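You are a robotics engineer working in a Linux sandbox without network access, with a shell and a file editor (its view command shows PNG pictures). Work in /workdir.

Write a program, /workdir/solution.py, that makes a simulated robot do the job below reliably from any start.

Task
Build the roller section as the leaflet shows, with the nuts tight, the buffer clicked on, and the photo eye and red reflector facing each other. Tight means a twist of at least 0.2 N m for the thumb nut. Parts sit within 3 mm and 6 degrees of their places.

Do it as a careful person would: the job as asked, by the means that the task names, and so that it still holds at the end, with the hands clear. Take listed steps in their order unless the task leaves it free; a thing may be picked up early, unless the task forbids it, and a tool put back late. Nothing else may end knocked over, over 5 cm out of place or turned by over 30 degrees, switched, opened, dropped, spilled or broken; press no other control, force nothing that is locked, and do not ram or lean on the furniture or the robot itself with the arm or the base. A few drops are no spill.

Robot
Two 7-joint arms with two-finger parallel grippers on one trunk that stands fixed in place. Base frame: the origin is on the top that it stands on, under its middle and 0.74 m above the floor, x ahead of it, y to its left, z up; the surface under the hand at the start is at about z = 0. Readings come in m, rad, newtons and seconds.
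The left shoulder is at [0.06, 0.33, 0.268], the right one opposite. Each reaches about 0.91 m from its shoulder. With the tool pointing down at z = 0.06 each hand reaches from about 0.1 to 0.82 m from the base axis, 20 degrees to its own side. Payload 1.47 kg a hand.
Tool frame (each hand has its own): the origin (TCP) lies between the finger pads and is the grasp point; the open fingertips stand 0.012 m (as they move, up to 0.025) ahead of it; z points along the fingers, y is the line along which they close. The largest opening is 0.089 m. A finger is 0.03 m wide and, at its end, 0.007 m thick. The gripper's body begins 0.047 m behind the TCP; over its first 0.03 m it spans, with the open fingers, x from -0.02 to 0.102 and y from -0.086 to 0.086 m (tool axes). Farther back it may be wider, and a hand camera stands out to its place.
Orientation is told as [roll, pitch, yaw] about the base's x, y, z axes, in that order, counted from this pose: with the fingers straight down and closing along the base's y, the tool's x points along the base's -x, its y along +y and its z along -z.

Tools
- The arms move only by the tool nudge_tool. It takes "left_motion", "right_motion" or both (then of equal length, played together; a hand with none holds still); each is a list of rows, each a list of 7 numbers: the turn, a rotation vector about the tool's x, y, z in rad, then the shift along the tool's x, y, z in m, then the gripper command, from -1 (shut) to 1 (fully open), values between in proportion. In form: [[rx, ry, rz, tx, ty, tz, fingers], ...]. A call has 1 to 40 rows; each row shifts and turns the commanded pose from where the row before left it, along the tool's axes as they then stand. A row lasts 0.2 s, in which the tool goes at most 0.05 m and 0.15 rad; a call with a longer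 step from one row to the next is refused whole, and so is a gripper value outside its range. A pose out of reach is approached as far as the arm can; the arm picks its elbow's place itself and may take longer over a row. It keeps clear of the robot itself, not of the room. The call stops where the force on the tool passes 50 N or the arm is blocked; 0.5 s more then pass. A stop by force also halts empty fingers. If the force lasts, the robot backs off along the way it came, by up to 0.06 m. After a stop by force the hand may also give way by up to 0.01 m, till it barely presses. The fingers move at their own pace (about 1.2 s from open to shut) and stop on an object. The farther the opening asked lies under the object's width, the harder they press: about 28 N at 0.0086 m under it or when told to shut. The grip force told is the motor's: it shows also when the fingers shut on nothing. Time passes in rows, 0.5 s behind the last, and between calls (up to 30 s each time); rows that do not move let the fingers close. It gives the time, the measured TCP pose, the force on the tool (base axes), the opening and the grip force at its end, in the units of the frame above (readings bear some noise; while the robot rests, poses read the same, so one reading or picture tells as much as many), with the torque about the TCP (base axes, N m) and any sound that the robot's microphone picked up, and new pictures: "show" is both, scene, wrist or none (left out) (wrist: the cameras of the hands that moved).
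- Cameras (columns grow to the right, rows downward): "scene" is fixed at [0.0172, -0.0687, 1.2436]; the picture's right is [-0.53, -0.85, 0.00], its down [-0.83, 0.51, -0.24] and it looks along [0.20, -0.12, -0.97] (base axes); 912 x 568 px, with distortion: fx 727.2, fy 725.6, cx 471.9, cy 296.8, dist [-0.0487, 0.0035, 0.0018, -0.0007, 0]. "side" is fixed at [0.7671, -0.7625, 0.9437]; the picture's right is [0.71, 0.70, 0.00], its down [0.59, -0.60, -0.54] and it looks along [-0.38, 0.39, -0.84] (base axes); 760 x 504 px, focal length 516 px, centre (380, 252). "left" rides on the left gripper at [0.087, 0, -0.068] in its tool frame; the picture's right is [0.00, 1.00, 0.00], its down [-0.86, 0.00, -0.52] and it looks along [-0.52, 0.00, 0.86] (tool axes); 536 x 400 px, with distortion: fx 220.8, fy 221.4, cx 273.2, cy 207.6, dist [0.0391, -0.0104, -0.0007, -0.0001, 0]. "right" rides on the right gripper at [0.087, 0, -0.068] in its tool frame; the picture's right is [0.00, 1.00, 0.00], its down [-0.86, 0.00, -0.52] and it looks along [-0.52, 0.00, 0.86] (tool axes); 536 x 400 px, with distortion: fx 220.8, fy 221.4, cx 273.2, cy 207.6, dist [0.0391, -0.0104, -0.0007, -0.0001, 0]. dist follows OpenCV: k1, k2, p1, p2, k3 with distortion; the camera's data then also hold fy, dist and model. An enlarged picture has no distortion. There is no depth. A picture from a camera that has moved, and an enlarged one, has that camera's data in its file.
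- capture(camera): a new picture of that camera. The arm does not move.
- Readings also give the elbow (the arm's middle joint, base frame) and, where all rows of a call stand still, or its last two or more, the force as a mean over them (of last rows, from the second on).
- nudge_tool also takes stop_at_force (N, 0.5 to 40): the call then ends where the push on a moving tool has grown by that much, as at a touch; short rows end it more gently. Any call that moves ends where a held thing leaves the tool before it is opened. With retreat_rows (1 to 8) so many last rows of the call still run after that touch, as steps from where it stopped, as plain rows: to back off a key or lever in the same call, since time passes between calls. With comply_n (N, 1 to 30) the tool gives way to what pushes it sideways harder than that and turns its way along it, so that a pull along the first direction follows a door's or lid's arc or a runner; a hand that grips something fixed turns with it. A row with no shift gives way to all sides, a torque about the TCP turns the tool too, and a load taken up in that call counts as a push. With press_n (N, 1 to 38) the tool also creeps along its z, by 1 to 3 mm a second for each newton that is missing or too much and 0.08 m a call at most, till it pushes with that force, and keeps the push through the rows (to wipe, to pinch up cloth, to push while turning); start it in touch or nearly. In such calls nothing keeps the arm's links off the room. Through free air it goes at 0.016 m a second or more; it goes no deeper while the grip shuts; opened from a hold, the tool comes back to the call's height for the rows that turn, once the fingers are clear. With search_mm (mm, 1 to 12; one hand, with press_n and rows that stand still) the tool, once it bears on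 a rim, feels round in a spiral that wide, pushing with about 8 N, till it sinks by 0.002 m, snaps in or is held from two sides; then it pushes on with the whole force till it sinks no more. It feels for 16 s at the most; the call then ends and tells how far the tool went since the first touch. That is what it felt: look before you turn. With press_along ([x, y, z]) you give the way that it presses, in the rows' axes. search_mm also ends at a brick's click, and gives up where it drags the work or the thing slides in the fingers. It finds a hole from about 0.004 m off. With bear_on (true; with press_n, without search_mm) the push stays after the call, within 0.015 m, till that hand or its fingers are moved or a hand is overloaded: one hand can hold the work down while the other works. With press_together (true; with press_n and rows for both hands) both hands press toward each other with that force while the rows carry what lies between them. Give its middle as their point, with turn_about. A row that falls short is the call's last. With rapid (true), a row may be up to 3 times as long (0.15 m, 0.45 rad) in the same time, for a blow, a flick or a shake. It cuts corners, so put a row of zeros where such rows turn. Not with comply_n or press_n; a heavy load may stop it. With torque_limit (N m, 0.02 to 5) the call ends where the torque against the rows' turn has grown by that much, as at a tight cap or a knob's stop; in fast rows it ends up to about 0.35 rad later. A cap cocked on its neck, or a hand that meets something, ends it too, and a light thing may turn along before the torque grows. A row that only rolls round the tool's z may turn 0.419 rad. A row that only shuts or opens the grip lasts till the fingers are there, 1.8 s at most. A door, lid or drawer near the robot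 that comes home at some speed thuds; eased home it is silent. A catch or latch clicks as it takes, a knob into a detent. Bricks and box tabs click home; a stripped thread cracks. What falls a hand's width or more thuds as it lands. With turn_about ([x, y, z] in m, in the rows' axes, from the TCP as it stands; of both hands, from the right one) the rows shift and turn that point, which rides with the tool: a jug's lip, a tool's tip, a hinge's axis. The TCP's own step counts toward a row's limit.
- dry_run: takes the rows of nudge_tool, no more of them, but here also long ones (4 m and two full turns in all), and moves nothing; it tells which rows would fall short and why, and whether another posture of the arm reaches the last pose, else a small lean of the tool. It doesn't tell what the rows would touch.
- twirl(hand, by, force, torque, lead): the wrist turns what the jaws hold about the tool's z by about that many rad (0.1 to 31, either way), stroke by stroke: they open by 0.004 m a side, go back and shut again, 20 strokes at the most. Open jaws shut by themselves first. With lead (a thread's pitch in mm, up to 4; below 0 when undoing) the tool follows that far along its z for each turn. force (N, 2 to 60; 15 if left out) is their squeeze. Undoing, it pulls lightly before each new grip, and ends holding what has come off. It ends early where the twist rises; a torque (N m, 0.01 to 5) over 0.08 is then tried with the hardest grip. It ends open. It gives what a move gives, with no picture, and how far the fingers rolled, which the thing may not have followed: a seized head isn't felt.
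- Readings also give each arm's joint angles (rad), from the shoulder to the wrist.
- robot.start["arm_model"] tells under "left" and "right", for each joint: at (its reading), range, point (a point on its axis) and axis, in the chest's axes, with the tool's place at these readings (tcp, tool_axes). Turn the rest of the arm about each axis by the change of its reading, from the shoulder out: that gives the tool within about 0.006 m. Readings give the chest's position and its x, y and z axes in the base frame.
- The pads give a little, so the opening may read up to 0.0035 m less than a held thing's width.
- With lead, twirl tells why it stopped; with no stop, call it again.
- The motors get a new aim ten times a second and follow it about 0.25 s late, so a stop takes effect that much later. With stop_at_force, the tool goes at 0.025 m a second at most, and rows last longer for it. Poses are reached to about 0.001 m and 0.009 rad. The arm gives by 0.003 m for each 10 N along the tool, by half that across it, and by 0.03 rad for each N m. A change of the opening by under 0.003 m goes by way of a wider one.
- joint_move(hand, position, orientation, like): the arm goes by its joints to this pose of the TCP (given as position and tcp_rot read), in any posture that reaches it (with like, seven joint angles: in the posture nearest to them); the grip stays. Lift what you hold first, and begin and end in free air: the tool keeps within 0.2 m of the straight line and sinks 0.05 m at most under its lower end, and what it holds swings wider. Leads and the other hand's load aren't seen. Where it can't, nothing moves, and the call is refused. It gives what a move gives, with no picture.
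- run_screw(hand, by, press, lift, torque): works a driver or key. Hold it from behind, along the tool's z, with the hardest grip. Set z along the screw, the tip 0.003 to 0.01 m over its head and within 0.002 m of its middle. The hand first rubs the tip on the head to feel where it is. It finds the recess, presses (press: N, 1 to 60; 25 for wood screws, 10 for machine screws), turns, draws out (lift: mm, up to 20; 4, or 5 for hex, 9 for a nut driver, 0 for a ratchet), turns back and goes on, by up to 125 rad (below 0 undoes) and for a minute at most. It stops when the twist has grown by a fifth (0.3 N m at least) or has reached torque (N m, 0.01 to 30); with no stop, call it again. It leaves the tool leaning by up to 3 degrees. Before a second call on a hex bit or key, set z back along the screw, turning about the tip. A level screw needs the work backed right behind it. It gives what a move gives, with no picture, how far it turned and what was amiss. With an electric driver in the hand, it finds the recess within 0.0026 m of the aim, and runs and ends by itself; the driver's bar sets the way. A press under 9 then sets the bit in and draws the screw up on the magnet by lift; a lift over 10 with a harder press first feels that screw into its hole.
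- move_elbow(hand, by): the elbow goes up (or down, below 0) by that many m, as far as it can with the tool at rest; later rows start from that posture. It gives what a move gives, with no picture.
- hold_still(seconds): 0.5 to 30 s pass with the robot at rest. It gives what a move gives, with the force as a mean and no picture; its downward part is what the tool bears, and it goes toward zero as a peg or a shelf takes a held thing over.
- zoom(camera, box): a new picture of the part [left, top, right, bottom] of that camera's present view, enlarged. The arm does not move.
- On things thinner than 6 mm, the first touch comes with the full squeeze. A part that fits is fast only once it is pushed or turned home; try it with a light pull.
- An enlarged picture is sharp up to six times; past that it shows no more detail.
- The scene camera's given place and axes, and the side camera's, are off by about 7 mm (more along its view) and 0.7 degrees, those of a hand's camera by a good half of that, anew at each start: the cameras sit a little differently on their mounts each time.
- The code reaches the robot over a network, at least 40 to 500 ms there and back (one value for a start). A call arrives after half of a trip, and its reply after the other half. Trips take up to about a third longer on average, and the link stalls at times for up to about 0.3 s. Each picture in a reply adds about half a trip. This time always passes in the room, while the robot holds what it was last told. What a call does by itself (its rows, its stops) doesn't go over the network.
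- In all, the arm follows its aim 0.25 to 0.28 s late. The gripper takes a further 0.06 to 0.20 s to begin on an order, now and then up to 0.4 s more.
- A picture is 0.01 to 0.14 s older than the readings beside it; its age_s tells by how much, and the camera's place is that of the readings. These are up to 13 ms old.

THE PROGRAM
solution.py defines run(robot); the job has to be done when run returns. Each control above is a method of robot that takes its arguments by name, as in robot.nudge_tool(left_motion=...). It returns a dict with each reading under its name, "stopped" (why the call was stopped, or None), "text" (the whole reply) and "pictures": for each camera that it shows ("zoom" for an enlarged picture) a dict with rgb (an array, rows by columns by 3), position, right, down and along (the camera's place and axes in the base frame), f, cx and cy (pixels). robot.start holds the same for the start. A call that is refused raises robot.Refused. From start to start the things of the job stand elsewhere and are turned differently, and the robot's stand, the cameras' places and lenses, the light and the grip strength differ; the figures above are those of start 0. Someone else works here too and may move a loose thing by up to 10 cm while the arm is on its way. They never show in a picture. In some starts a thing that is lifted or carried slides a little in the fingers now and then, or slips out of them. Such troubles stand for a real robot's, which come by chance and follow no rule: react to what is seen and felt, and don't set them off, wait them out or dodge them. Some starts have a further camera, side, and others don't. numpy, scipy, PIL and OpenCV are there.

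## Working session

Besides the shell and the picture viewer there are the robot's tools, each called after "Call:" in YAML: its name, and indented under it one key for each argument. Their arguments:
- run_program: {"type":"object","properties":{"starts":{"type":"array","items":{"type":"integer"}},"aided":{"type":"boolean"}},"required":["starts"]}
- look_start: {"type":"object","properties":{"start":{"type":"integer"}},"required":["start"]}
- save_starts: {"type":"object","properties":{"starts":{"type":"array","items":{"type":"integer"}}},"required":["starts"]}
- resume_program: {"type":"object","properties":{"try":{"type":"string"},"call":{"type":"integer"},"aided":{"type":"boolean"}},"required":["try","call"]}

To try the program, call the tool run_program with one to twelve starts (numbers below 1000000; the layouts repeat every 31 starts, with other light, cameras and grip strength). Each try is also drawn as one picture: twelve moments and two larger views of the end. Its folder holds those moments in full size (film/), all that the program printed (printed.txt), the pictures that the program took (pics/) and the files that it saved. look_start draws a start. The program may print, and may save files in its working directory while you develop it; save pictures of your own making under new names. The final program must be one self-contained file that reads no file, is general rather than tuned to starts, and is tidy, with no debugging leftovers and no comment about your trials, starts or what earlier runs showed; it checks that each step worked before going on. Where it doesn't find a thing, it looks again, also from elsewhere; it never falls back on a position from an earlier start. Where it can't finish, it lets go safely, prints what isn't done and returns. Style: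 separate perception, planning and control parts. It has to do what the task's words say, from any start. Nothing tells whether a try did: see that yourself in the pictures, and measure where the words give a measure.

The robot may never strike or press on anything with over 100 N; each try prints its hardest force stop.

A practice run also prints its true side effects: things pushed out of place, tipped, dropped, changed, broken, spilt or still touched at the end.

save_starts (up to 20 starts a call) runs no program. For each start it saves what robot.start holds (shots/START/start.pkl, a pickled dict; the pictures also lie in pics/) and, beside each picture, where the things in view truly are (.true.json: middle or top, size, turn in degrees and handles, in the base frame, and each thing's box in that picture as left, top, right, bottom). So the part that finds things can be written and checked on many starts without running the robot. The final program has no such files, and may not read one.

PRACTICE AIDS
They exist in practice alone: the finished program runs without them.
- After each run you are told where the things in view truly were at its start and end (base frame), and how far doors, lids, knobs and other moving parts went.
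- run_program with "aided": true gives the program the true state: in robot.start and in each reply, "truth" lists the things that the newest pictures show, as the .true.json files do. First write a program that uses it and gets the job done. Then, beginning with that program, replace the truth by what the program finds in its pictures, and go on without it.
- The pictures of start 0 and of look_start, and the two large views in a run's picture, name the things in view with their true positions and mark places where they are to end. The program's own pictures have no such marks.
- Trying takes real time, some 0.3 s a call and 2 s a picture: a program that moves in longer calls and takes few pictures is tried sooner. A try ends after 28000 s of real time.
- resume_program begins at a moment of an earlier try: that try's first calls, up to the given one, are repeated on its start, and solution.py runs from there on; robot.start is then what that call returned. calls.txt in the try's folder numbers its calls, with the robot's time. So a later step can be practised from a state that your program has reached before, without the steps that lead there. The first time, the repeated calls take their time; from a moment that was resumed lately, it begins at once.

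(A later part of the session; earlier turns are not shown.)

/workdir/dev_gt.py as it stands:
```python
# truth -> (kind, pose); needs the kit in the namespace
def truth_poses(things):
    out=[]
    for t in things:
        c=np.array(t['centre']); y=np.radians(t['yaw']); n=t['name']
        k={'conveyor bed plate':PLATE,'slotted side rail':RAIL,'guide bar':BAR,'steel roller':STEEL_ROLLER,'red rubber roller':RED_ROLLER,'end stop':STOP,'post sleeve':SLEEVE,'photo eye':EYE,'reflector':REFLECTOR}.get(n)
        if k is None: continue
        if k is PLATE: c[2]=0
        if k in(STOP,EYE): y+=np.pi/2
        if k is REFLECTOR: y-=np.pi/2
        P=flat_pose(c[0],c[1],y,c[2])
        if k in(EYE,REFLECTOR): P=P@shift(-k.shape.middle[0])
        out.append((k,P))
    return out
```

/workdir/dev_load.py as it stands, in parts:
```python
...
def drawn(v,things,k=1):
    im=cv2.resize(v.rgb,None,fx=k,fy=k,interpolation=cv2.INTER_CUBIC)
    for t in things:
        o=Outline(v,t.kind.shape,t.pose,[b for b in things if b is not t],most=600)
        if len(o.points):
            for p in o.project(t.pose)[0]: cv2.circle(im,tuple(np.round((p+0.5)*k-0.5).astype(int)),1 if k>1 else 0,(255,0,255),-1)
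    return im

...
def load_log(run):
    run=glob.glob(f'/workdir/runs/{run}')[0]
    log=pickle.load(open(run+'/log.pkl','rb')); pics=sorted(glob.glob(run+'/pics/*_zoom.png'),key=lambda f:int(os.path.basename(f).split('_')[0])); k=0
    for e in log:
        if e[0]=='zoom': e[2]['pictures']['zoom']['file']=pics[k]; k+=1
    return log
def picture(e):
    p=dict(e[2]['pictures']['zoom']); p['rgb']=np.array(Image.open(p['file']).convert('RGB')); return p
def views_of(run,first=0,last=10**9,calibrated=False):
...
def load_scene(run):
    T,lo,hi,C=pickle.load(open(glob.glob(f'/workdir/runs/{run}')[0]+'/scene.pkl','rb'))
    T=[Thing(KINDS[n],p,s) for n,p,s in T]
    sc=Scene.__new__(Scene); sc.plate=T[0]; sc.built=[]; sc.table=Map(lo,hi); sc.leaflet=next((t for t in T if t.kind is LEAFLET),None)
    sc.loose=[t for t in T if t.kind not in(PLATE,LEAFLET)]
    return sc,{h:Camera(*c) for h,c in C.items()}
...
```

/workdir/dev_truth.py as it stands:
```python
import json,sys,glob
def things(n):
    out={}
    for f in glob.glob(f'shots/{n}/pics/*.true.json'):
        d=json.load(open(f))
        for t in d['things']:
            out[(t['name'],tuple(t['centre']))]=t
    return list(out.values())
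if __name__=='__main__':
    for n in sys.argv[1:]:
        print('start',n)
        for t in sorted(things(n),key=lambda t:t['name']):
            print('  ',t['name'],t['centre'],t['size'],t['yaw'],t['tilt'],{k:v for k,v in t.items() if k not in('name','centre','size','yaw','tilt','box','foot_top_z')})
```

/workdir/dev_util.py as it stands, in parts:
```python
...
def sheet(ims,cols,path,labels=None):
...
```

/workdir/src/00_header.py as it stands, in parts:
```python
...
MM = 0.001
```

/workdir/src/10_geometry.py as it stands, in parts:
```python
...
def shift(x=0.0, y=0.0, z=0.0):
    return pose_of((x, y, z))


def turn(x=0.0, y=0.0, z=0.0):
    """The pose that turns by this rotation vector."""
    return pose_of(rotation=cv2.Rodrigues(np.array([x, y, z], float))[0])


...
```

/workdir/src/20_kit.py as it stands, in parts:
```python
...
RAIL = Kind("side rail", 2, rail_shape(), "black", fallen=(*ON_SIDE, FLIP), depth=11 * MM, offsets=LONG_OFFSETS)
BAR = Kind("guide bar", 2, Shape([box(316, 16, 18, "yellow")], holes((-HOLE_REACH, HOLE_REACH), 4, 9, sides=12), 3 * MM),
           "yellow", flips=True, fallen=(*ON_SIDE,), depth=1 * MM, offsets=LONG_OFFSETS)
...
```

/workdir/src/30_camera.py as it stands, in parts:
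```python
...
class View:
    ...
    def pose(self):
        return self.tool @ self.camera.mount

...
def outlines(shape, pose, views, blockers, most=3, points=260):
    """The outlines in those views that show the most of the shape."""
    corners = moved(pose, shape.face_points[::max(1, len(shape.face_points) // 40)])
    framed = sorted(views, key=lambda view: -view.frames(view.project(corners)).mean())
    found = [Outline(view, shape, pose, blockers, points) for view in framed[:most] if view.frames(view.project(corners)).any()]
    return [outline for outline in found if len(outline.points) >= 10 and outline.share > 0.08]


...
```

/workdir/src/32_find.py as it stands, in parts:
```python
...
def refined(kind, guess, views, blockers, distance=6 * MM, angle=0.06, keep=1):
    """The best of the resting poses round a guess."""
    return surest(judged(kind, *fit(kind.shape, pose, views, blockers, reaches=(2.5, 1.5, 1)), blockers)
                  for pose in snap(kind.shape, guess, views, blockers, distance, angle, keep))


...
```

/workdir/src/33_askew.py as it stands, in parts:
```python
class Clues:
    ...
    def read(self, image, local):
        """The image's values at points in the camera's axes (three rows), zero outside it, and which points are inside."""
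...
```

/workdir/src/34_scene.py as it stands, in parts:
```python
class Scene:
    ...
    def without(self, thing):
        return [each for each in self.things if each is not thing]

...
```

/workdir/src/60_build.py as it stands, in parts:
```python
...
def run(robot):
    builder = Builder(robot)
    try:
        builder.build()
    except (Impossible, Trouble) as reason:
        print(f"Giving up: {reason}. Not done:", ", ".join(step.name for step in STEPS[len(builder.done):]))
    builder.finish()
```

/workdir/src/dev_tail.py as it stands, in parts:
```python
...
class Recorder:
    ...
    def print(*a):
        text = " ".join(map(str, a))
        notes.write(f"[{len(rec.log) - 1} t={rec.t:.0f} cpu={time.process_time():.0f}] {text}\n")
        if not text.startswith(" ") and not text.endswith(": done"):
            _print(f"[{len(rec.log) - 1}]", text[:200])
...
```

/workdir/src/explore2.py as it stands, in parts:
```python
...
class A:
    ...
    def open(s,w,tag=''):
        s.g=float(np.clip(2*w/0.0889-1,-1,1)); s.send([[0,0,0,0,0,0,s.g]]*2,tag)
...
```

View /tmp/s.png

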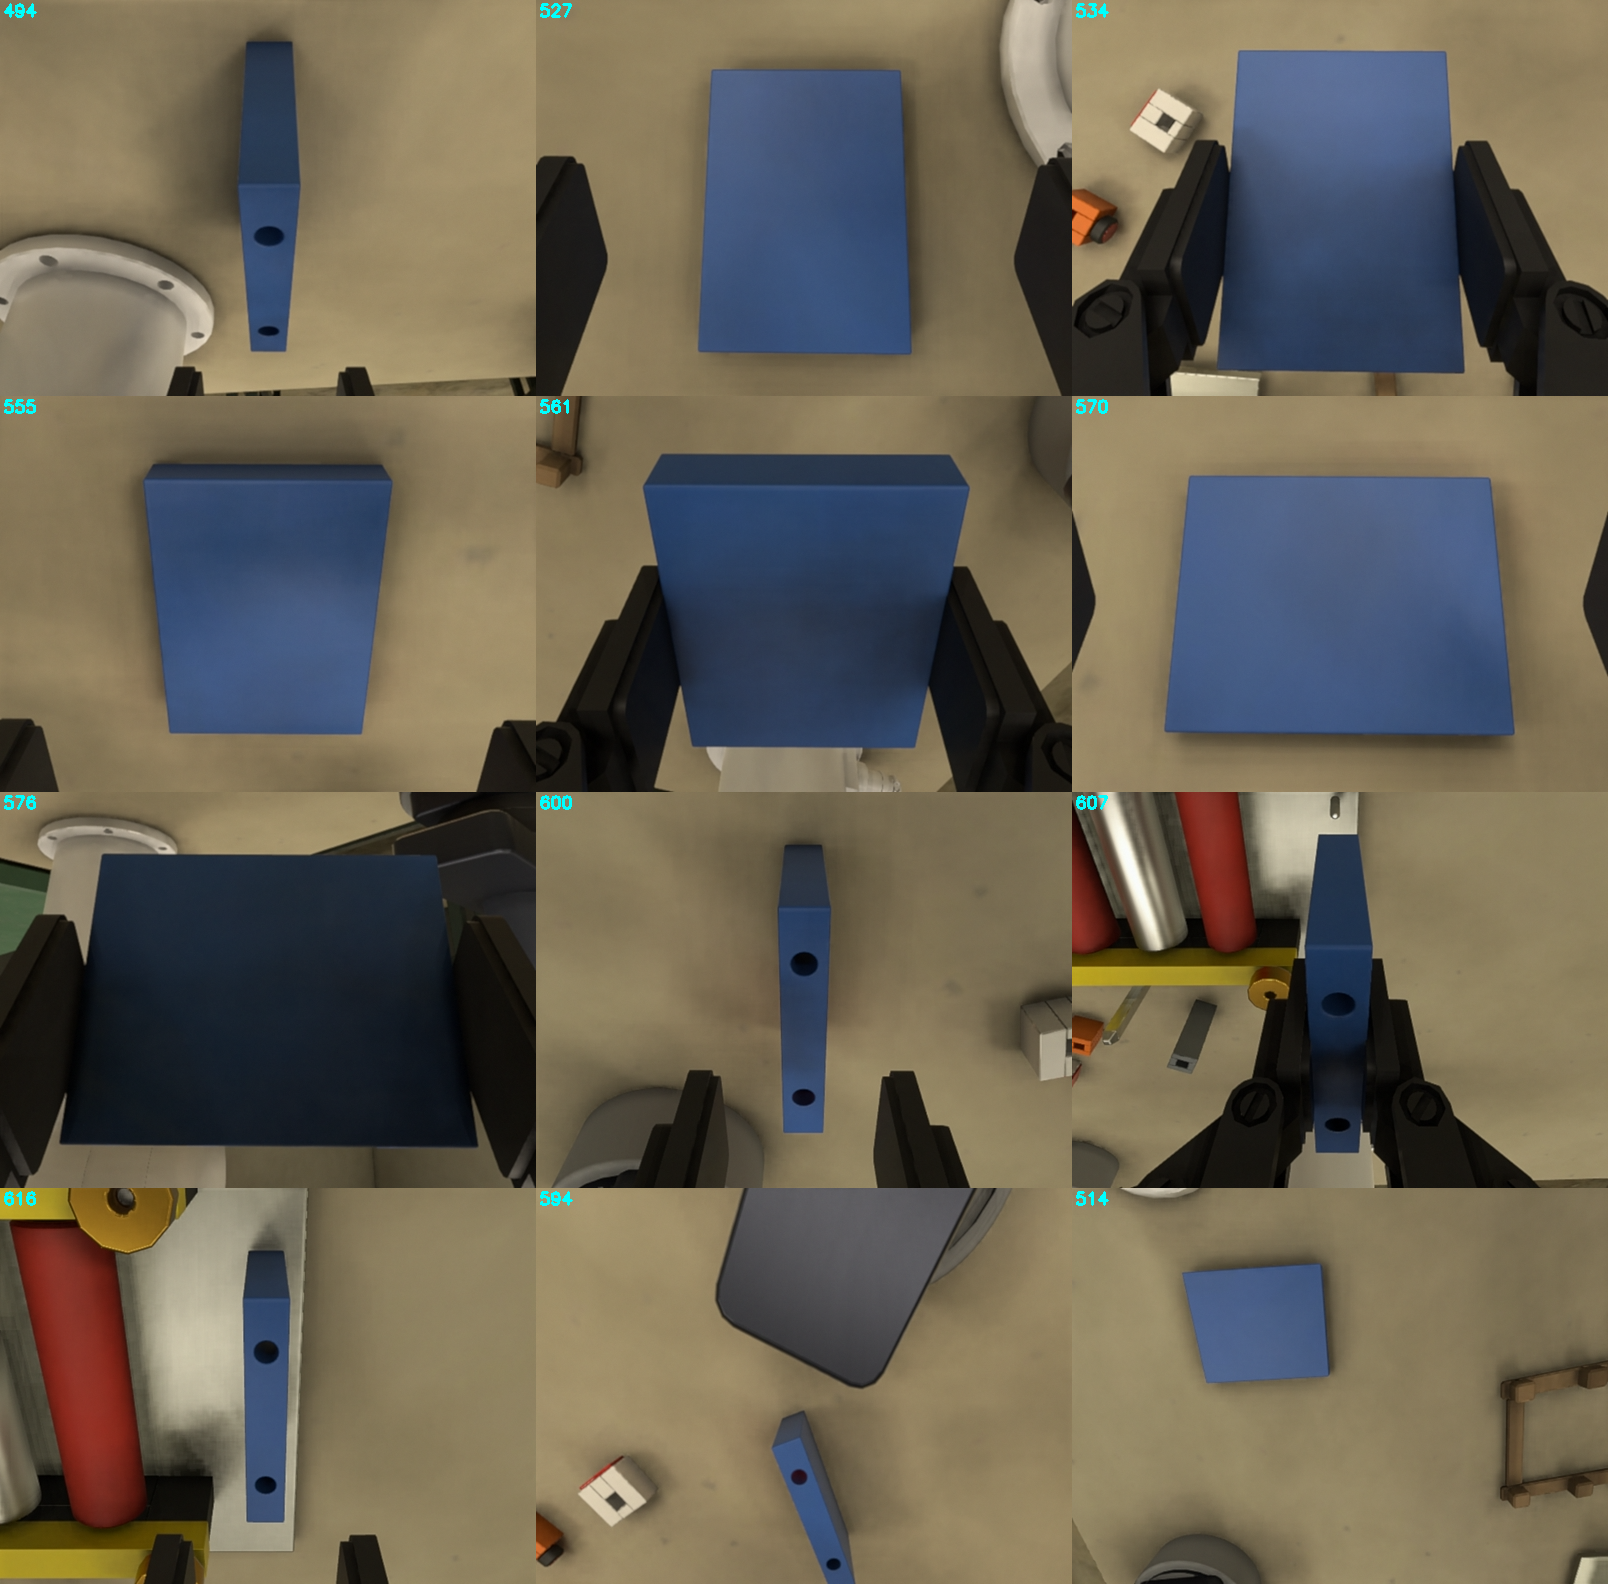

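```bash
cd /workdir && cat > /tmp/c.py <<'E'
exec(open('/workdir/dev_load.py').read())
ims=[];lab=[]
def crop(run,n,x,y,s):
    log=load_log(run); im=picture(log[n])['rgb']
    c=cv2.resize(im[max(0,y-s*3//8):y+s*3//8,max(0,x-s//2):x+s//2],(536,396),interpolation=cv2.INTER_CUBIC)
    ims.append((255*np.clip(c/140.,0,1)**0.8).astype(np.uint8)); lab.append(f'{run[-2:]}:{n}')
crop('019_start23',494,268,236,100);crop('019_start23',600,268,172,100);crop('019_start23',607,266,212,100);crop('019_start23',616,266,164,100)
for n in (482,489,496):
    log=load_log('019_start24'); ims.append((255*np.clip(picture(log[n])['rgb']/140.,0,1)**0.8).astype(np.uint8)); lab.append('24:%d'%n)
crop('019_start24',489,268,212,100);crop('019_start24',496,268,164,100)
sheet(ims,3,'/tmp/s.png',lab)
E
./py /tmp/c.py
```

```text
(no output)
```

View /tmp/s.png

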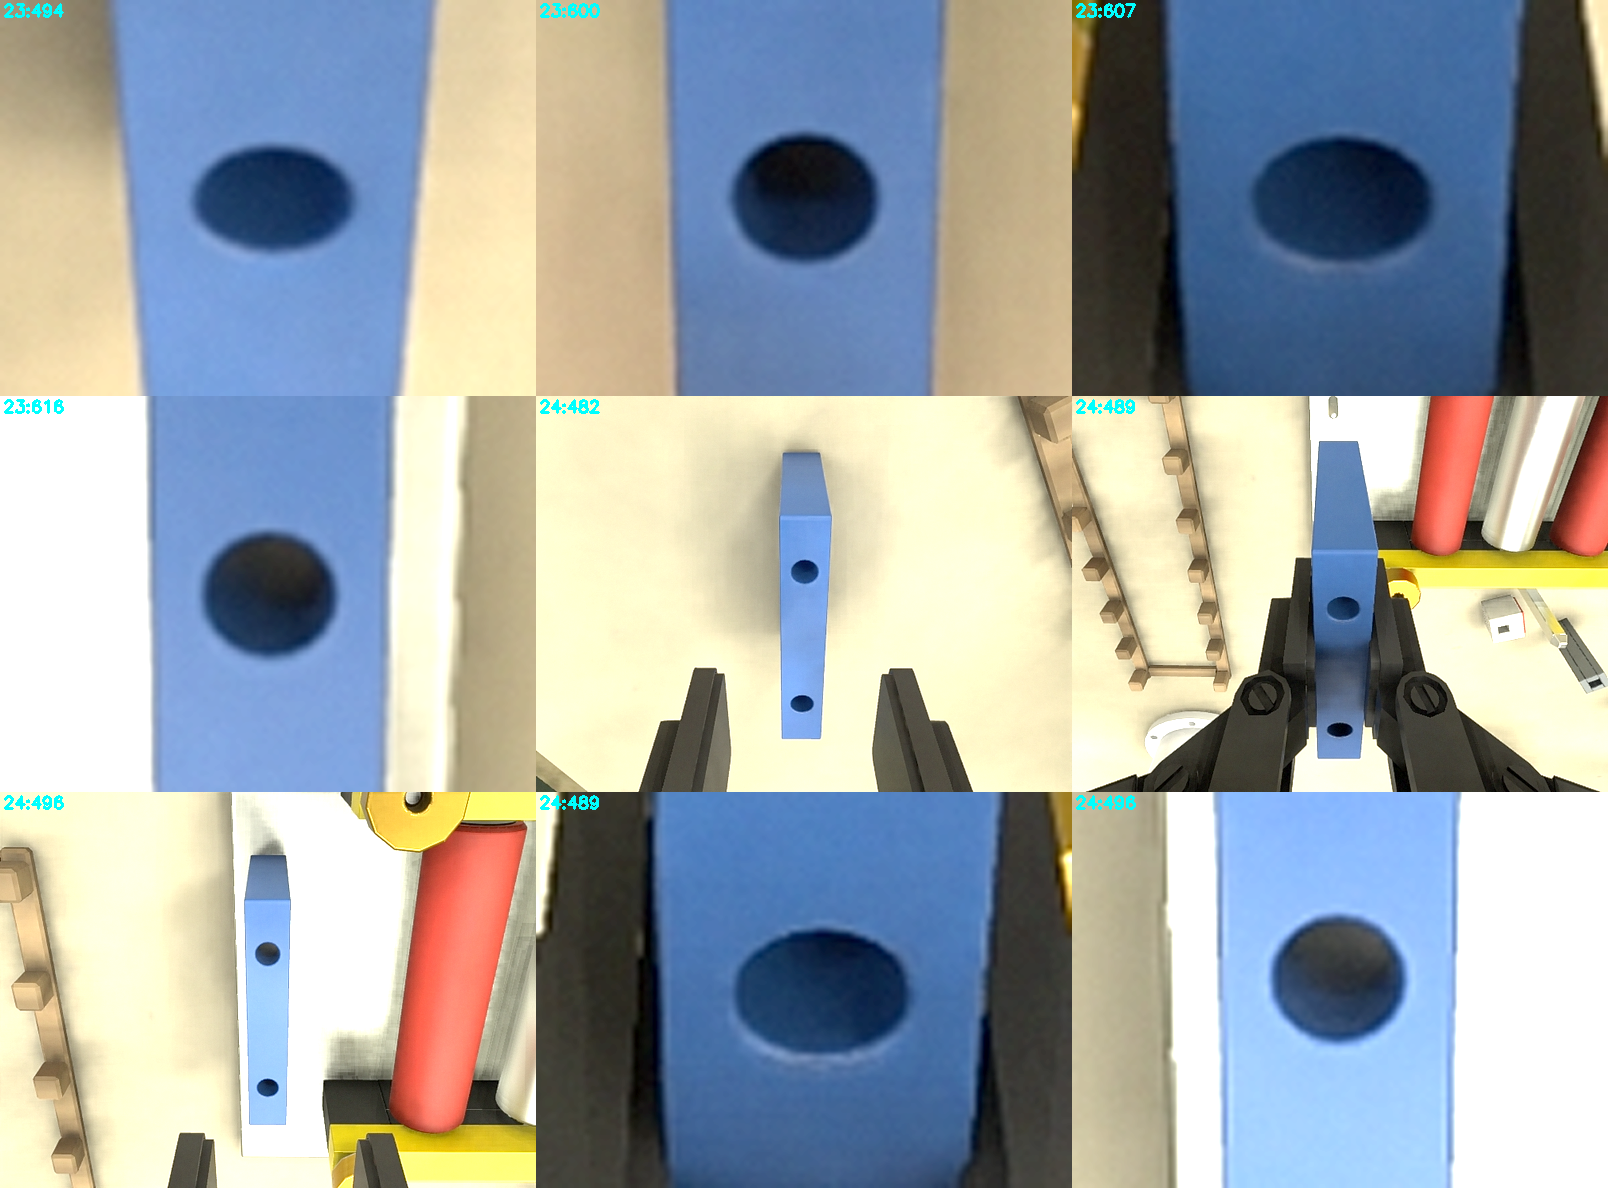

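```bash
cd /workdir && ./tr 019_start23 477 500 | cut -c1-260; echo; ./tr 019_start23 164 171 q | cut -c1-260; echo;  ./tr 019_start24 186 191 q | cut -c1-260; echo; ./tr 019_start28 186 191 q| cut -c1-260
```

```text
477 dry_r r 20r d[-181.2 192.3 103.6] g40  right hand would fall short: row 6, 7, 8, 9, 10, 11 (row 6: the arm would meet the other arm; short 
478 dry_r r 25r d[-352.7 -240.4 103.5] g40  right hand would fall short: row 9, 10, 11, 12, 13, 14, 15 (row 9: the arm would meet the other arm;
479 dry_r r 20r d[-165.6 186.1 103.6] g40  right hand would fall short: row 6, 7, 8, 9, 10, 11 (row 6: the arm would meet the other arm; short 
480 dry_r r 25r d[-341.5 -259.9 103.5] g40  right hand would fall short: row 9, 10, 11, 12, 13, 14, 15 (row 9: the arm would meet the other arm;
481 dry_r r 25r d[-363.9 -220.8 103.5] g40  right hand would fall short: row 9, 10, 11, 12, 13, 14, 15 (row 9: the arm would meet the other arm;
482 dry_r r 20r d[-196.6 199.8 103.7] g40  right hand would fall short: row 6, 7, 8, 9, 10, 11 (row 6: the arm would meet the other arm; short 
483 dry_r r 22r d[17.2 29.8 114.6] g40  right hand would fall short: row 7, 8, 9, 10, 11, 12 (row 7: the arm would meet the other arm; short
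484 dry_r r 22r d[-38.9 367.1 113.6] g40  right hand would fall short: row 6, 7, 8, 9, 10, 11 (row 6: the arm would meet the other arm; short 
485 dry_r r 27r d[-561.5 -153.8 113.5] g40  right hand would fall short: row 9, 10, 11, 12, 13, 14, 15, 16 (row 9: the arm would meet the other 
486 dry_r r 22r d[-23.2 369.5 113.6] g40  right hand would fall short: row 6, 7, 8, 9, 10, 11 (row 6: the arm would meet the other arm; short 
487 dry_r r 27r d[-547.4 -179.3 113.5] g40  right hand would fall short: row 9, 10, 11, 12, 13, 14, 15, 16 (row 9: the arm would meet the other 
488 dry_r r 22r d[-7.9 374.8 49.9] g40  right hand would fall short: row 7 (row 7: the arm would meet the other arm; short by 0.006 m and 0.
489 nudge r 20r d[430.4 427.9 -192.6] g40  -> t1618 [104.9 -828.3 363.6] [0.002 0.000 1.653] F[0.6 -0.1 -1.2] T[0.00 0.02 0.02] o39.7
490 dry_r l 17r d[-448.8 725.3 434.7] g42  every row is in reach
491 nudge l 26r d[-443.9 595.1 330.8] g38  -> t1624 [188.4 214.0 170.4] [-0.002 -0.489 2.992] F[0.1 -0.1 0.4] T[0.01 0.05 -0.01] o38.0
492 zoom l 
493 nudge l 4r d[-14.7 1.1 71.8] g38  -> t1626 [143.4 219.3 113.4] [-0.002 -0.491 2.983] F[-0.1 0.6 0.3] T[0.02 -0.02 0.01] o38.2
494 zoom l 
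    # near end stop 1.0 [np.float64(1.0)] [-0.4 -0.1]
495 nudge l 4r d[11.5 -0.6 25.0] g38 stop_at_force=6 -> t1628 [141.6 219.5 87.1] [-0.002 -0.491 2.983] F[1.0 0.3 0.0] T[0.00 -0.01 0.02] o37.9
496 nudge l 5r d[15.8 -0.7 29.2] g38 stop_at_force=6 -> t1630 [142.7 220.6 53.8] [0.005 -0.485 2.979] F[-0.3 0.5 -0.4] T[0.04 -0.02 0.00] o38.6
497 nudge l 2r d[0.0 0.0 0.0] g0  -> t1632 [142.7 220.6 53.8] [0.005 -0.485 2.979] F[0.8 0.0 -1.0] T[-0.01 -0.04 -0.03] o14.1
498 nudge l 7r d[-13.1 0.6 -124.6] g0  -> t1635 [190.0 213.6 170.3] [-0.002 -0.487 2.984] F[0.6 -0.4 0.6] T[-0.03 0.02 -0.02] o0.0 STOP stopped in row 7 (left hand): the held thing left the tool; the commanded pose is now the measured one
    # end stop: the end stop has slipped out of the fingers
499 nudge l 2r d[0.0 0.0 0.0] g8  -> t1636 [189.9 213.7 170.2] [-0.002 -0.485 2.984] F[-0.3 -0.1 1.1] T[-0.04 -0.01 -0.01] o8.1
500 nudge l 2r d[0.0 0.0 0.0] g38  -> t1638 [189.9 213.7 170.2] [-0.002 -0.487 2.984] F[0.5 0.3 -0.1] T[0.00 0.01 0.00] o37.9

164 nudge r 4r d[6.8 0.8 83.3] g56  -> t359 [226.2 345.8 87.8] [-0.002 0.262 -0.691] F[0.9 0.1 0.1] T[0.00 0.01 0.02] o55.8 q[0.88 0.97 0.64 1.20 -0.32 1.00 -1.04]
165 zoom r 
    # near steel roller 0.04 [np.float64(1.0)] [-0.5  0. ]
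166 nudge r 6r d[-3.5 0.8 -86.0] g56  -> t362 [247.6 329.9 171.8] [0.000 0.262 -0.700] F[0.1 -0.5 -0.8] T[0.02 -0.02 -0.02] o55.8 q[0.82 0.85 0.67 1.16 -0.27 1.16 -1.06]
167 nudge r 4r d[0.4 -0.7 2.0] g56  -> t363 [245.7 331.2 169.8] [0.000 0.262 -0.691] F[0.4 1.2 0.3] T[0.02 -0.01 0.00] o55.8 q[0.83 0.86 0.67 1.16 -0.28 1.15 -1.07]
168 zoom r 
    # a steel roller is no longer where it was
169 nudge r 40r d[-715.2 717.9 -369.7] g56  -> t365 [224.5 257.1 168.5] [0.003 0.262 -0.691] F[0.3 0.2 1.3] T[0.00 0.01 0.02] o55.8 q[0.60 0.58 0.77 1.65 -0.18 0.96 -1.09]
    # steel roller in slot 5: the right arm did not get where it should (it fell short)
170 nudge r 40r d[-924.5 1090.5 -391.4] g56  -> t374 [103.7 -824.4 365.3] [0.000 0.005 1.658] F[0.9 -0.2 -0.1] T[0.02 -0.04 -0.01] o55.8 q[-0.92 0.08 -0.59 1.57 0.04 1.50 -0.03]
171 nudge l 24r d[131.9 514.3 0.5] g89  -> t379 [326.0 360.3 360.8] [0.002 -0.002 1.658] F[1.0 -0.2 0.3] T[0.01 -0.03 -0.01] o88.8 q[0.18 -0.72 -0.18 2.26 -0.12 1.60 -1.45]

186 nudge r 3r d[0.4 1.1 0.4] g56  -> t436 [221.6 319.0 68.6] [-0.002 0.529 -1.595] F[0.4 -0.4 0.0] T[-0.04 0.05 0.00] o55.7 q[1.02 0.66 0.30 1.87 -0.13 0.13 -0.21]
187 nudge r 5r d[-16.5 -0.6 27.2] g56 stop_at_force=6 -> t438 [219.3 317.8 36.2] [-0.002 0.527 -1.603] F[-0.5 -0.2 -0.1] T[0.02 -0.01 0.01] o55.7 q[1.06 0.72 0.27 1.87 -0.14 0.07 -0.19]
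188 nudge r 2r d[0.0 0.0 0.0] g0  -> t440 [218.9 317.6 36.3] [-0.005 0.522 -1.604] F[0.6 -0.4 0.7] T[-0.01 -0.03 0.07] o31.5 q[1.05 0.72 0.27 1.86 -0.14 0.08 -0.19]
189 nudge r 7r d[24.2 2.5 -140.4] g0  -> t442 [218.0 320.6 97.5] [-0.005 0.520 -1.604] F[0.0 0.1 -1.7] T[-0.01 0.01 0.02] o31.5 q[1.02 0.60 0.32 1.86 -0.12 0.21 -0.19]
    # steel roller in slot 5: the right arm did not get where it should (it fell short)
190 nudge r 7r d[-9.2 3.4 -88.8] g0  -> t443 [218.1 320.9 97.8] [-0.005 0.520 -1.604] F[-0.5 -0.5 -1.1] T[0.00 0.00 -0.01] o31.5 q[1.02 0.60 0.32 1.86 -0.12 0.21 -0.19]
191 nudge r 4r d[-9.6 3.2 -88.7] g0  -> t444 [221.1 266.1 168.2] [0.002 0.527 -1.586] F[0.7 0.6 -1.6] T[-0.03 0.01 -0.01] o31.5 q[0.81 0.33 0.49 2.07 0.00 0.28 -0.31]

186 nudge r 5r d[-0.3 -0.2 32.5] g56 stop_at_force=6 -> t400 [222.4 228.8 35.0] [-0.003 0.001 -1.625] F[0.0 0.4 -0.3] T[0.06 0.01 0.00] o55.6 q[1.12 0.63 0.19 1.76 -0.15 0.77 -0.13]
187 nudge r 2r d[0.0 0.0 0.0] g0  -> t402 [222.3 228.6 34.8] [-0.003 0.000 -1.625] F[0.2 -0.2 -0.5] T[-0.04 0.01 0.04] o31.8 q[1.12 0.63 0.19 1.76 -0.15 0.77 -0.13]
188 nudge r 7r d[0.9 1.7 -135.2] g0  -> t403 [222.8 230.4 135.4] [-0.003 0.000 -1.625] F[-0.1 0.2 -1.4] T[-0.02 -0.01 0.01] o31.8 q[1.10 0.48 0.23 1.68 -0.12 0.99 -0.15]
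189 nudge r 3r d[-0.9 1.2 -34.6] g0  -> t404 [223.0 230.4 136.6] [-0.003 0.000 -1.625] F[0.0 -0.2 -2.3] T[-0.01 0.02 0.00] o31.8 q[1.10 0.48 0.23 1.68 -0.12 1.00 -0.15]
    # steel roller in slot 5: the right arm did not get where it should (it fell short)
190 nudge r 5r d[-0.9 1.0 -33.4] g0  -> t405 [223.2 230.6 138.0] [-0.003 0.000 -1.625] F[1.1 -1.0 -1.5] T[0.00 0.01 0.01] o31.3 q[1.10 0.47 0.23 1.68 -0.12 1.00 -0.15]
191 nudge r 3r d[-1.1 0.8 -32.0] g0  -> t406 [224.9 229.7 169.2] [0.002 -0.002 -1.625] F[0.1 -0.3 -1.6] T[-0.02 -0.02 0.00] o31.3 q[1.09 0.44 0.23 1.64 -0.12 1.08 -0.16]
```

```bash
cd /workdir && ./tr 019_start24 394 420 | cut -c1-220; echo; ./tr 019_start26 472 500 | cut -c1-220; sed -n '/sleeve 2: done/,$p' runs/019_start27/notes.txt | cut -c1-200
```

```text
394 dry_r r 15r d[72.6 73.4 81.3] g38  every row is in reach
395 nudge r 11r d[-321.5 -30.5 3.1] g30  -> t1327 [32.2 104.4 170.2] [0.002 -0.002 3.028] F[0.7 0.1 0.5] T[0.01 -0.01 0.01] o30.2
396 zoom r 
397 nudge r 4r d[0.8 -2.1 81.8] g30  -> t1329 [33.0 108.3 87.1] [0.002 0.002 3.028] F[-0.3 0.5 -0.1] T[0.04 0.00 -0.02] o30.2
398 zoom r 
    # near thumb nut 1.01 [np.float64(1.0)] [-0.1 -0.2]
399 nudge r 4r d[0.3 2.0 26.7] g30 stop_at_force=6 -> t1332 [33.5 106.2 59.5] [0.002 0.002 3.028] F[0.1 -0.4 0.5] T[0.04 0.00 -0.01] o30.2
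400 nudge r 5r d[-0.4 -0.0 31.1] g30 stop_at_force=6 -> t1334 [34.7 106.3 29.5] [0.002 0.002 3.028] F[0.0 1.0 -1.0] T[-0.01 0.01 0.00] o30.2
401 nudge r 2r d[0.0 0.0 0.0] g0  -> t1336 [34.7 106.3 29.6] [0.002 0.002 3.028] F[0.9 -0.5 0.5] T[-0.04 0.04 0.04] o0.0
402 nudge r 2r d[0.0 0.0 0.0] g30  -> t1338 [34.7 106.3 29.6] [0.002 0.002 3.028] F[0.9 0.3 -0.4] T[0.02 0.00 0.00] o29.7
    # thumb nut 4: the fingers did not close on the thumb nut
403 nudge r 2r d[0.0 0.0 0.0] g30  -> t1339 [34.7 106.3 29.6] [0.002 0.002 3.028] F[-0.8 0.9 0.1] T[0.01 0.00 -0.01] o29.7
404 nudge r 7r d[-1.1 -0.3 -140.4] g30  -> t1341 [34.5 104.8 168.7] [-0.005 -0.002 3.030] F[0.2 0.5 0.2] T[-0.05 -0.02 -0.02] o29.7
405 nudge r 3r d[-1.0 -1.8 -1.3] g30  -> t1342 [33.8 107.0 169.5] [-0.005 -0.002 3.030] F[-0.2 -0.8 0.7] T[0.01 0.05 0.00] o29.7
406 nudge r 8r d[-0.8 0.3 -190.5] g30  -> t1345 [31.5 109.2 363.7] [0.000 0.005 -3.110] F[-0.2 -0.4 0.1] T[0.04 0.02 0.01] o29.7
407 zoom r 
408 nudge r 14r d[-0.8 2.9 3.7] g30  -> t1349 [35.0 104.7 358.3] [0.002 0.000 -1.505] F[0.3 -0.5 0.8] T[-0.01 0.02 0.00] o29.7
409 zoom r 
410 nudge r 14r d[2.2 -0.2 -1.7] g30  -> t1353 [33.2 106.0 360.0] [0.004 0.001 0.089] F[0.8 -1.3 0.7] T[-0.01 0.01 0.01] o29.7
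411 zoom r 
412 nudge r 24r d[-366.9 400.6 -0.2] g30  -> t1362 [528.5 -156.8 356.6] [0.000 0.000 -2.789] F[0.5 0.3 -1.2] T[0.03 0.00 0.02] o29.7
413 joint r position=[0.5285, -0.1568, 0.3566] orientation=[0.0, 0.0, -2.789] like=[0.17705383080417333, 0.1, 0.17705383080417333, 1.55, 0.0, 1.5, 0.0] -> t1363 [528.6 -157.2 356.6] [0.000 0.002 -2.789] F[-0.8 -0.3 -0.2]
414 nudge r 15r d[-348.8 -245.8 167.3] g30  -> t1367 [122.7 21.5 186.8] [0.002 -0.002 3.137] F[0.0 -0.3 -0.1] T[-0.04 0.00 0.02] o29.7
415 zoom r 
416 nudge r 14r d[0.8 -0.8 -2.4] g30  -> t1371 [122.0 23.4 192.5] [0.002 0.003 -1.749] F[0.5 -0.1 0.0] T[0.01 -0.03 0.02] o29.7
417 zoom r 
418 nudge r 14r d[-1.0 0.4 3.3] g30  -> t1375 [123.6 23.9 189.3] [-0.004 0.000 -0.348] F[0.1 -0.6 0.0] T[-0.02 0.01 -0.04] o29.7
419 zoom r 
    # found thumb nut [(0.99, False, [78.0, 22.0, 8.0], [0.0, 0.0, 1.0]), (0.9, False, [77.0, 22.0, 8.0], [0.0, -0.0, 1.0])]
420 dry_r r 22r d[367.0 661.9 -32.6] g30  every row is in reach

472 nudge l 22r d[103.2 -615.5 0.4] g48  -> t1550 [568.4 377.9 167.7] [0.000 0.002 3.045] F[-0.3 0.1 0.1] T[-0.03 -0.04 -0.03] o48.0
473 zoom l 
474 nudge l 4r d[3.0 3.8 78.8] g48  -> t1552 [572.8 371.7 88.1] [0.000 0.002 3.045] F[-1.3 -0.5 0.8] T[0.01 0.02 0.02] o48.0
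475 zoom l 
    # near buffer 0.85 [np.float64(1.0)] [-0.3  0.2]
476 nudge l 4r d[-2.0 -2.0 27.2] g48 stop_at_force=6 -> t1554 [570.5 375.1 61.4] [0.000 0.002 3.045] F[-0.3 0.2 -0.7] T[0.01 -0.03 0.02] o48.0
477 nudge l 3r d[0.6 1.2 0.5] g48  -> t1556 [571.7 374.2 61.7] [0.000 0.002 3.045] F[-0.6 -0.3 0.4] T[-0.02 0.00 0.01] o48.0
478 nudge l 5r d[-0.7 0.4 32.8] g48 stop_at_force=6 -> t1558 [570.4 374.8 30.3] [0.000 -0.005 3.045] F[-0.1 -0.6 -0.4] T[0.02 -0.04 -0.02] o48.0
479 nudge l 2r d[0.0 0.0 0.0] g0  -> t1560 [570.3 374.8 30.1] [0.000 -0.005 3.045] F[0.4 -0.3 0.2] T[0.01 -0.02 -0.03] o0.0
480 nudge l 2r d[0.0 0.0 0.0] g48  -> t1561 [570.2 374.8 30.1] [0.000 -0.005 3.045] F[0.1 -0.6 0.4] T[0.00 -0.02 0.00] o48.9
    # buffer: the fingers did not close on the buffer
481 nudge l 2r d[0.0 0.0 0.0] g49  -> t1562 [570.2 374.8 30.1] [0.000 -0.005 3.045] F[0.8 -0.8 -0.6] T[0.02 0.03 0.03] o48.9
482 nudge l 7r d[1.2 0.5 -139.9] g49  -> t1564 [570.1 374.2 170.3] [0.000 0.000 3.045] F[0.2 0.3 -0.5] T[-0.04 -0.02 -0.03] o48.9
483 nudge l 3r d[1.3 -0.1 0.3] g49  -> t1566 [572.4 373.3 169.8] [0.000 0.000 3.045] F[0.3 0.2 -0.6] T[0.00 -0.03 0.04] o48.9
484 nudge l 14r d[-1.3 0.5 -190.2] g49  -> t1569 [572.4 372.9 363.0] [-0.002 -0.004 1.634] F[-0.2 -0.2 0.1] T[0.02 -0.02 0.02] o48.9
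485 zoom l 
486 nudge l 14r d[-1.5 0.3 3.0] g49  -> t1573 [571.2 375.1 355.3] [0.000 -0.003 -3.054] F[-0.7 0.5 -0.6] T[-0.01 0.01 0.01] o48.9
487 zoom l 
488 nudge l 14r d[-0.9 0.6 -4.7] g49  -> t1576 [571.7 373.1 361.4] [0.000 -0.003 -1.461] F[0.5 0.3 0.0] T[0.00 -0.04 -0.02] o48.9
489 zoom l 
490 nudge l 8r d[19.8 91.9 191.4] g49  -> t1586 [660.9 396.5 168.7] [-0.005 0.002 -1.628] F[-0.7 -0.1 0.8] T[-0.01 -0.01 0.01] o48.9
491 zoom l 
492 nudge l 14r d[1.0 1.6 -1.3] g49  -> t1590 [664.7 397.4 170.0] [-0.004 0.000 -3.030] F[0.1 0.8 -0.2] T[-0.02 0.05 0.00] o48.9
493 zoom l 
494 nudge l 14r d[-0.9 1.7 -0.0] g49  -> t1594 [662.8 396.0 171.5] [0.002 0.004 1.852] F[-0.3 1.2 0.8] T[0.00 0.02 0.04] o48.9
495 zoom l 
    # found buffer [(0.82, False, [663.0, 396.0, 10.0], [-0.0, -0.0, 1.0]), (0.81, False, [663.0, 396.0, 10.0], [0.0, -0.0, 1.0])]
496 dry_r l 19r d[-217.8 621.7 82.4] g49  every row is in reach
497 nudge l 12r d[-0.2 0.1 1.5] g48  -> t1605 [662.0 395.6 169.1] [0.000 0.000 -3.136] F[0.2 0.3 0.4] T[0.00 0.02 -0.04] o48.9
498 zoom l 
499 nudge l 4r d[1.2 -0.5 80.2] g48  -> t1607 [664.5 396.2 90.3] [0.000 0.004 3.138] F[-0.4 0.6 -0.2] T[-0.02 0.01 0.01] o48.9
500 zoom l 
    # near buffer 0.85 [np.float64(1.0)] [ 0.  -0.1]
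[545 t=1864 cpu=208] post sleeve 2: done
[586 t=1871 cpu=241] photo eye: no way was found to bring the photo eye to its place
[593 t=1931 cpu=244]   plate 0.54 [0.7 0.6]
[593 t=1931 cpu=244] a reflector is no longer where it was
[618 t=1997 cpu=257]   plate 0.73 [-0.2 -0.8]
[627 t=2047 cpu=294]   found photo eye [(0.82, False, [209.0, 273.0, 11.0], [0.0, -0.0, 1.0]), (0.92, True, [212.0, 270.0, 10.0], [-0.99, 0.14, 0.02])]
[640 t=2111 cpu=338]   found reflector [(0.71, False, [118.0, 440.0, 11.0], [0.0, -0.0, 1.0]), (0.66, False, [119.0, 440.0, 11.0], [-0.0, -0.0, 1.0])]
[645 t=2149 cpu=344]   near photo eye 0.24 [np.float64(1.0)] [-0.   0.1]
[653 t=2164 cpu=344] photo eye: the fingers did not close on the photo eye
[663 t=2194 cpu=345]   plate 0.73 [-0.2 -0.8]
[669 t=2222 cpu=386]   found photo eye [(0.71, False, [207.0, 273.0, 11.0], [-0.0, 0.0, 1.0]), (0.79, False, [207.0, 273.0, 11.0], [0.0, 0.0, 1.0])]
[674 t=2256 cpu=387]   near photo eye 0.88 [np.float64(1.0)] [0.6 0.3]
[678 t=2265 cpu=387]  picked photo eye right final cost 3.3 lean 0 at [0.207 0.274 0.011] width 21.8
[680 t=2267 cpu=387]   in hand photo eye 0.83 -1.3 0.3 -0.7
[681 t=2267 cpu=387]   plate 0.68 [-0.2  0.3]
[687 t=2278 cpu=387]   seat photo eye 0.0 0.0 aside 0.4 [-0.1 -0.4] 
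[690 t=2283 cpu=387]   verify 0.89 [-0.8 -0.6  0.2] 0.2
[690 t=2283 cpu=387] photo eye: done
[698 t=2303 cpu=389]   near reflector 0.92 [np.float64(1.0)] [ 0.5 -0.4]
[703 t=2314 cpu=389]  picked reflector left detour cost 2.2 lean 28 at [0.119 0.44  0.011] width 30.0
[705 t=2321 cpu=390]   in hand reflector 0.0 -1.3 0.2 -0.1
[721 t=2378 cpu=432]   found reflector [(0.82, False, [180.0, -110.0, 11.0], [0.0, -0.0, 1.0]), (0.87, False, [180.0, -110.0, 11.0], [-0.0, -0.0, 1.0])]
[726 t=2403 cpu=433]   near reflector 0.96 [np.float64(1.0)] [-0.4 -0.1]
[730 t=2412 cpu=433]  picked reflector left final cost 0.0 lean 0 at [ 0.179 -0.11   0.011] width 29.9
[732 t=2416 cpu=433]   in hand reflector 0.98 -0.8 0.0 -0.8
[733 t=2416 cpu=436]   plate 0.62 [-1.2  0. ]
[737 t=2427 cpu=436]   seat reflector -0.1 -0.1 aside 1.1 [1.  0.2] 
[740 t=2431 cpu=436]   verify 1.0 [0.5 1.2 0.6] 0.1
[740 t=2431 cpu=436] reflector: done
[741 t=2437 cpu=436] end; done 20 t 2437 cpu 436 MB 751
```

```bash
cd /workdir && cat > /tmp/a.py <<'E'
exec(open('/workdir/dev_load.py').read())
run='019_start22'
sc,_=load_scene(run)
print([(t.kind.name,np.round(t.pose[:3,3]*1000),round(t.score,2)) for t in sc.things if t.kind in (RAIL,BAR)])
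cams,V=views_of(run,0,143,True)
rail=[t for t in sc.loose if t.kind is RAIL and t.pose[1,3]<-0.47][0]
others=sc.without(rail)
ims=[];lab=[]
for v in V:
    ls=outlines(RAIL.shape,rail.pose,[v],others)
    if ls and ls[0].share>0.5:
        res=[]
        for dx in (-0.046,0,0.046):
            t=refined(RAIL,shift(0.355+dx,-0.491,0.018)@turn(z=np.radians(2)),[v],others,4*MM,0.0)
            res.append(round(t.score,2))
        print(v.n,round(ls[0].share,2),res)
        ims.append(drawn(v,[rail])); lab.append(str(v.n))
sheet(ims[:6]+ims[-6:],3,'/tmp/s.png',lab[:6]+lab[-6:])
E
./py /tmp/a.py
```

```text
[('side rail', array([ 366., -445.,   18.]), 0.74), ('side rail', array([ 400., -491.,   18.]), 0.66), ('guide bar', array([ 278., -617.,    9.]), 0.79), ('guide bar', array([ 336., -539.,    9.]), 0.78)]
18 0.51 [np.float64(0.35), np.float64(0.62), np.float64(0.54)]
20 0.64 [np.float64(0.42), np.float64(0.68), 0.55]
26 0.79 [0.69, 0.89, 0.84]
28 0.52 [0.66, 0.85, np.float64(0.65)]
47 0.75 [0.74, 0.79, 0.78]
59 0.79 [np.float64(0.68), 0.84, 0.67]
91 0.62 [0.57, 0.57, 0.53]
97 1.0 [0.67, 0.9, 0.67]
99 0.79 [0.67, 0.82, 0.78]
101 1.0 [0.63, 0.81, 0.63]
105 0.88 [0.76, 0.89, 0.76]
107 0.74 [0.72, 0.8, 0.75]
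109 0.95 [0.66, 0.8, 0.65]
112 0.76 [0.73, 0.77, 0.74]
121 0.52 [np.float64(0.39), np.float64(0.41), np.float64(0.28)]
130 0.53 [np.float64(0.41), np.float64(0.45), np.float64(0.33)]
140 0.81 [0.82, 0.87, 0.75]
142 0.78 [0.82, 0.88, 0.84]
```

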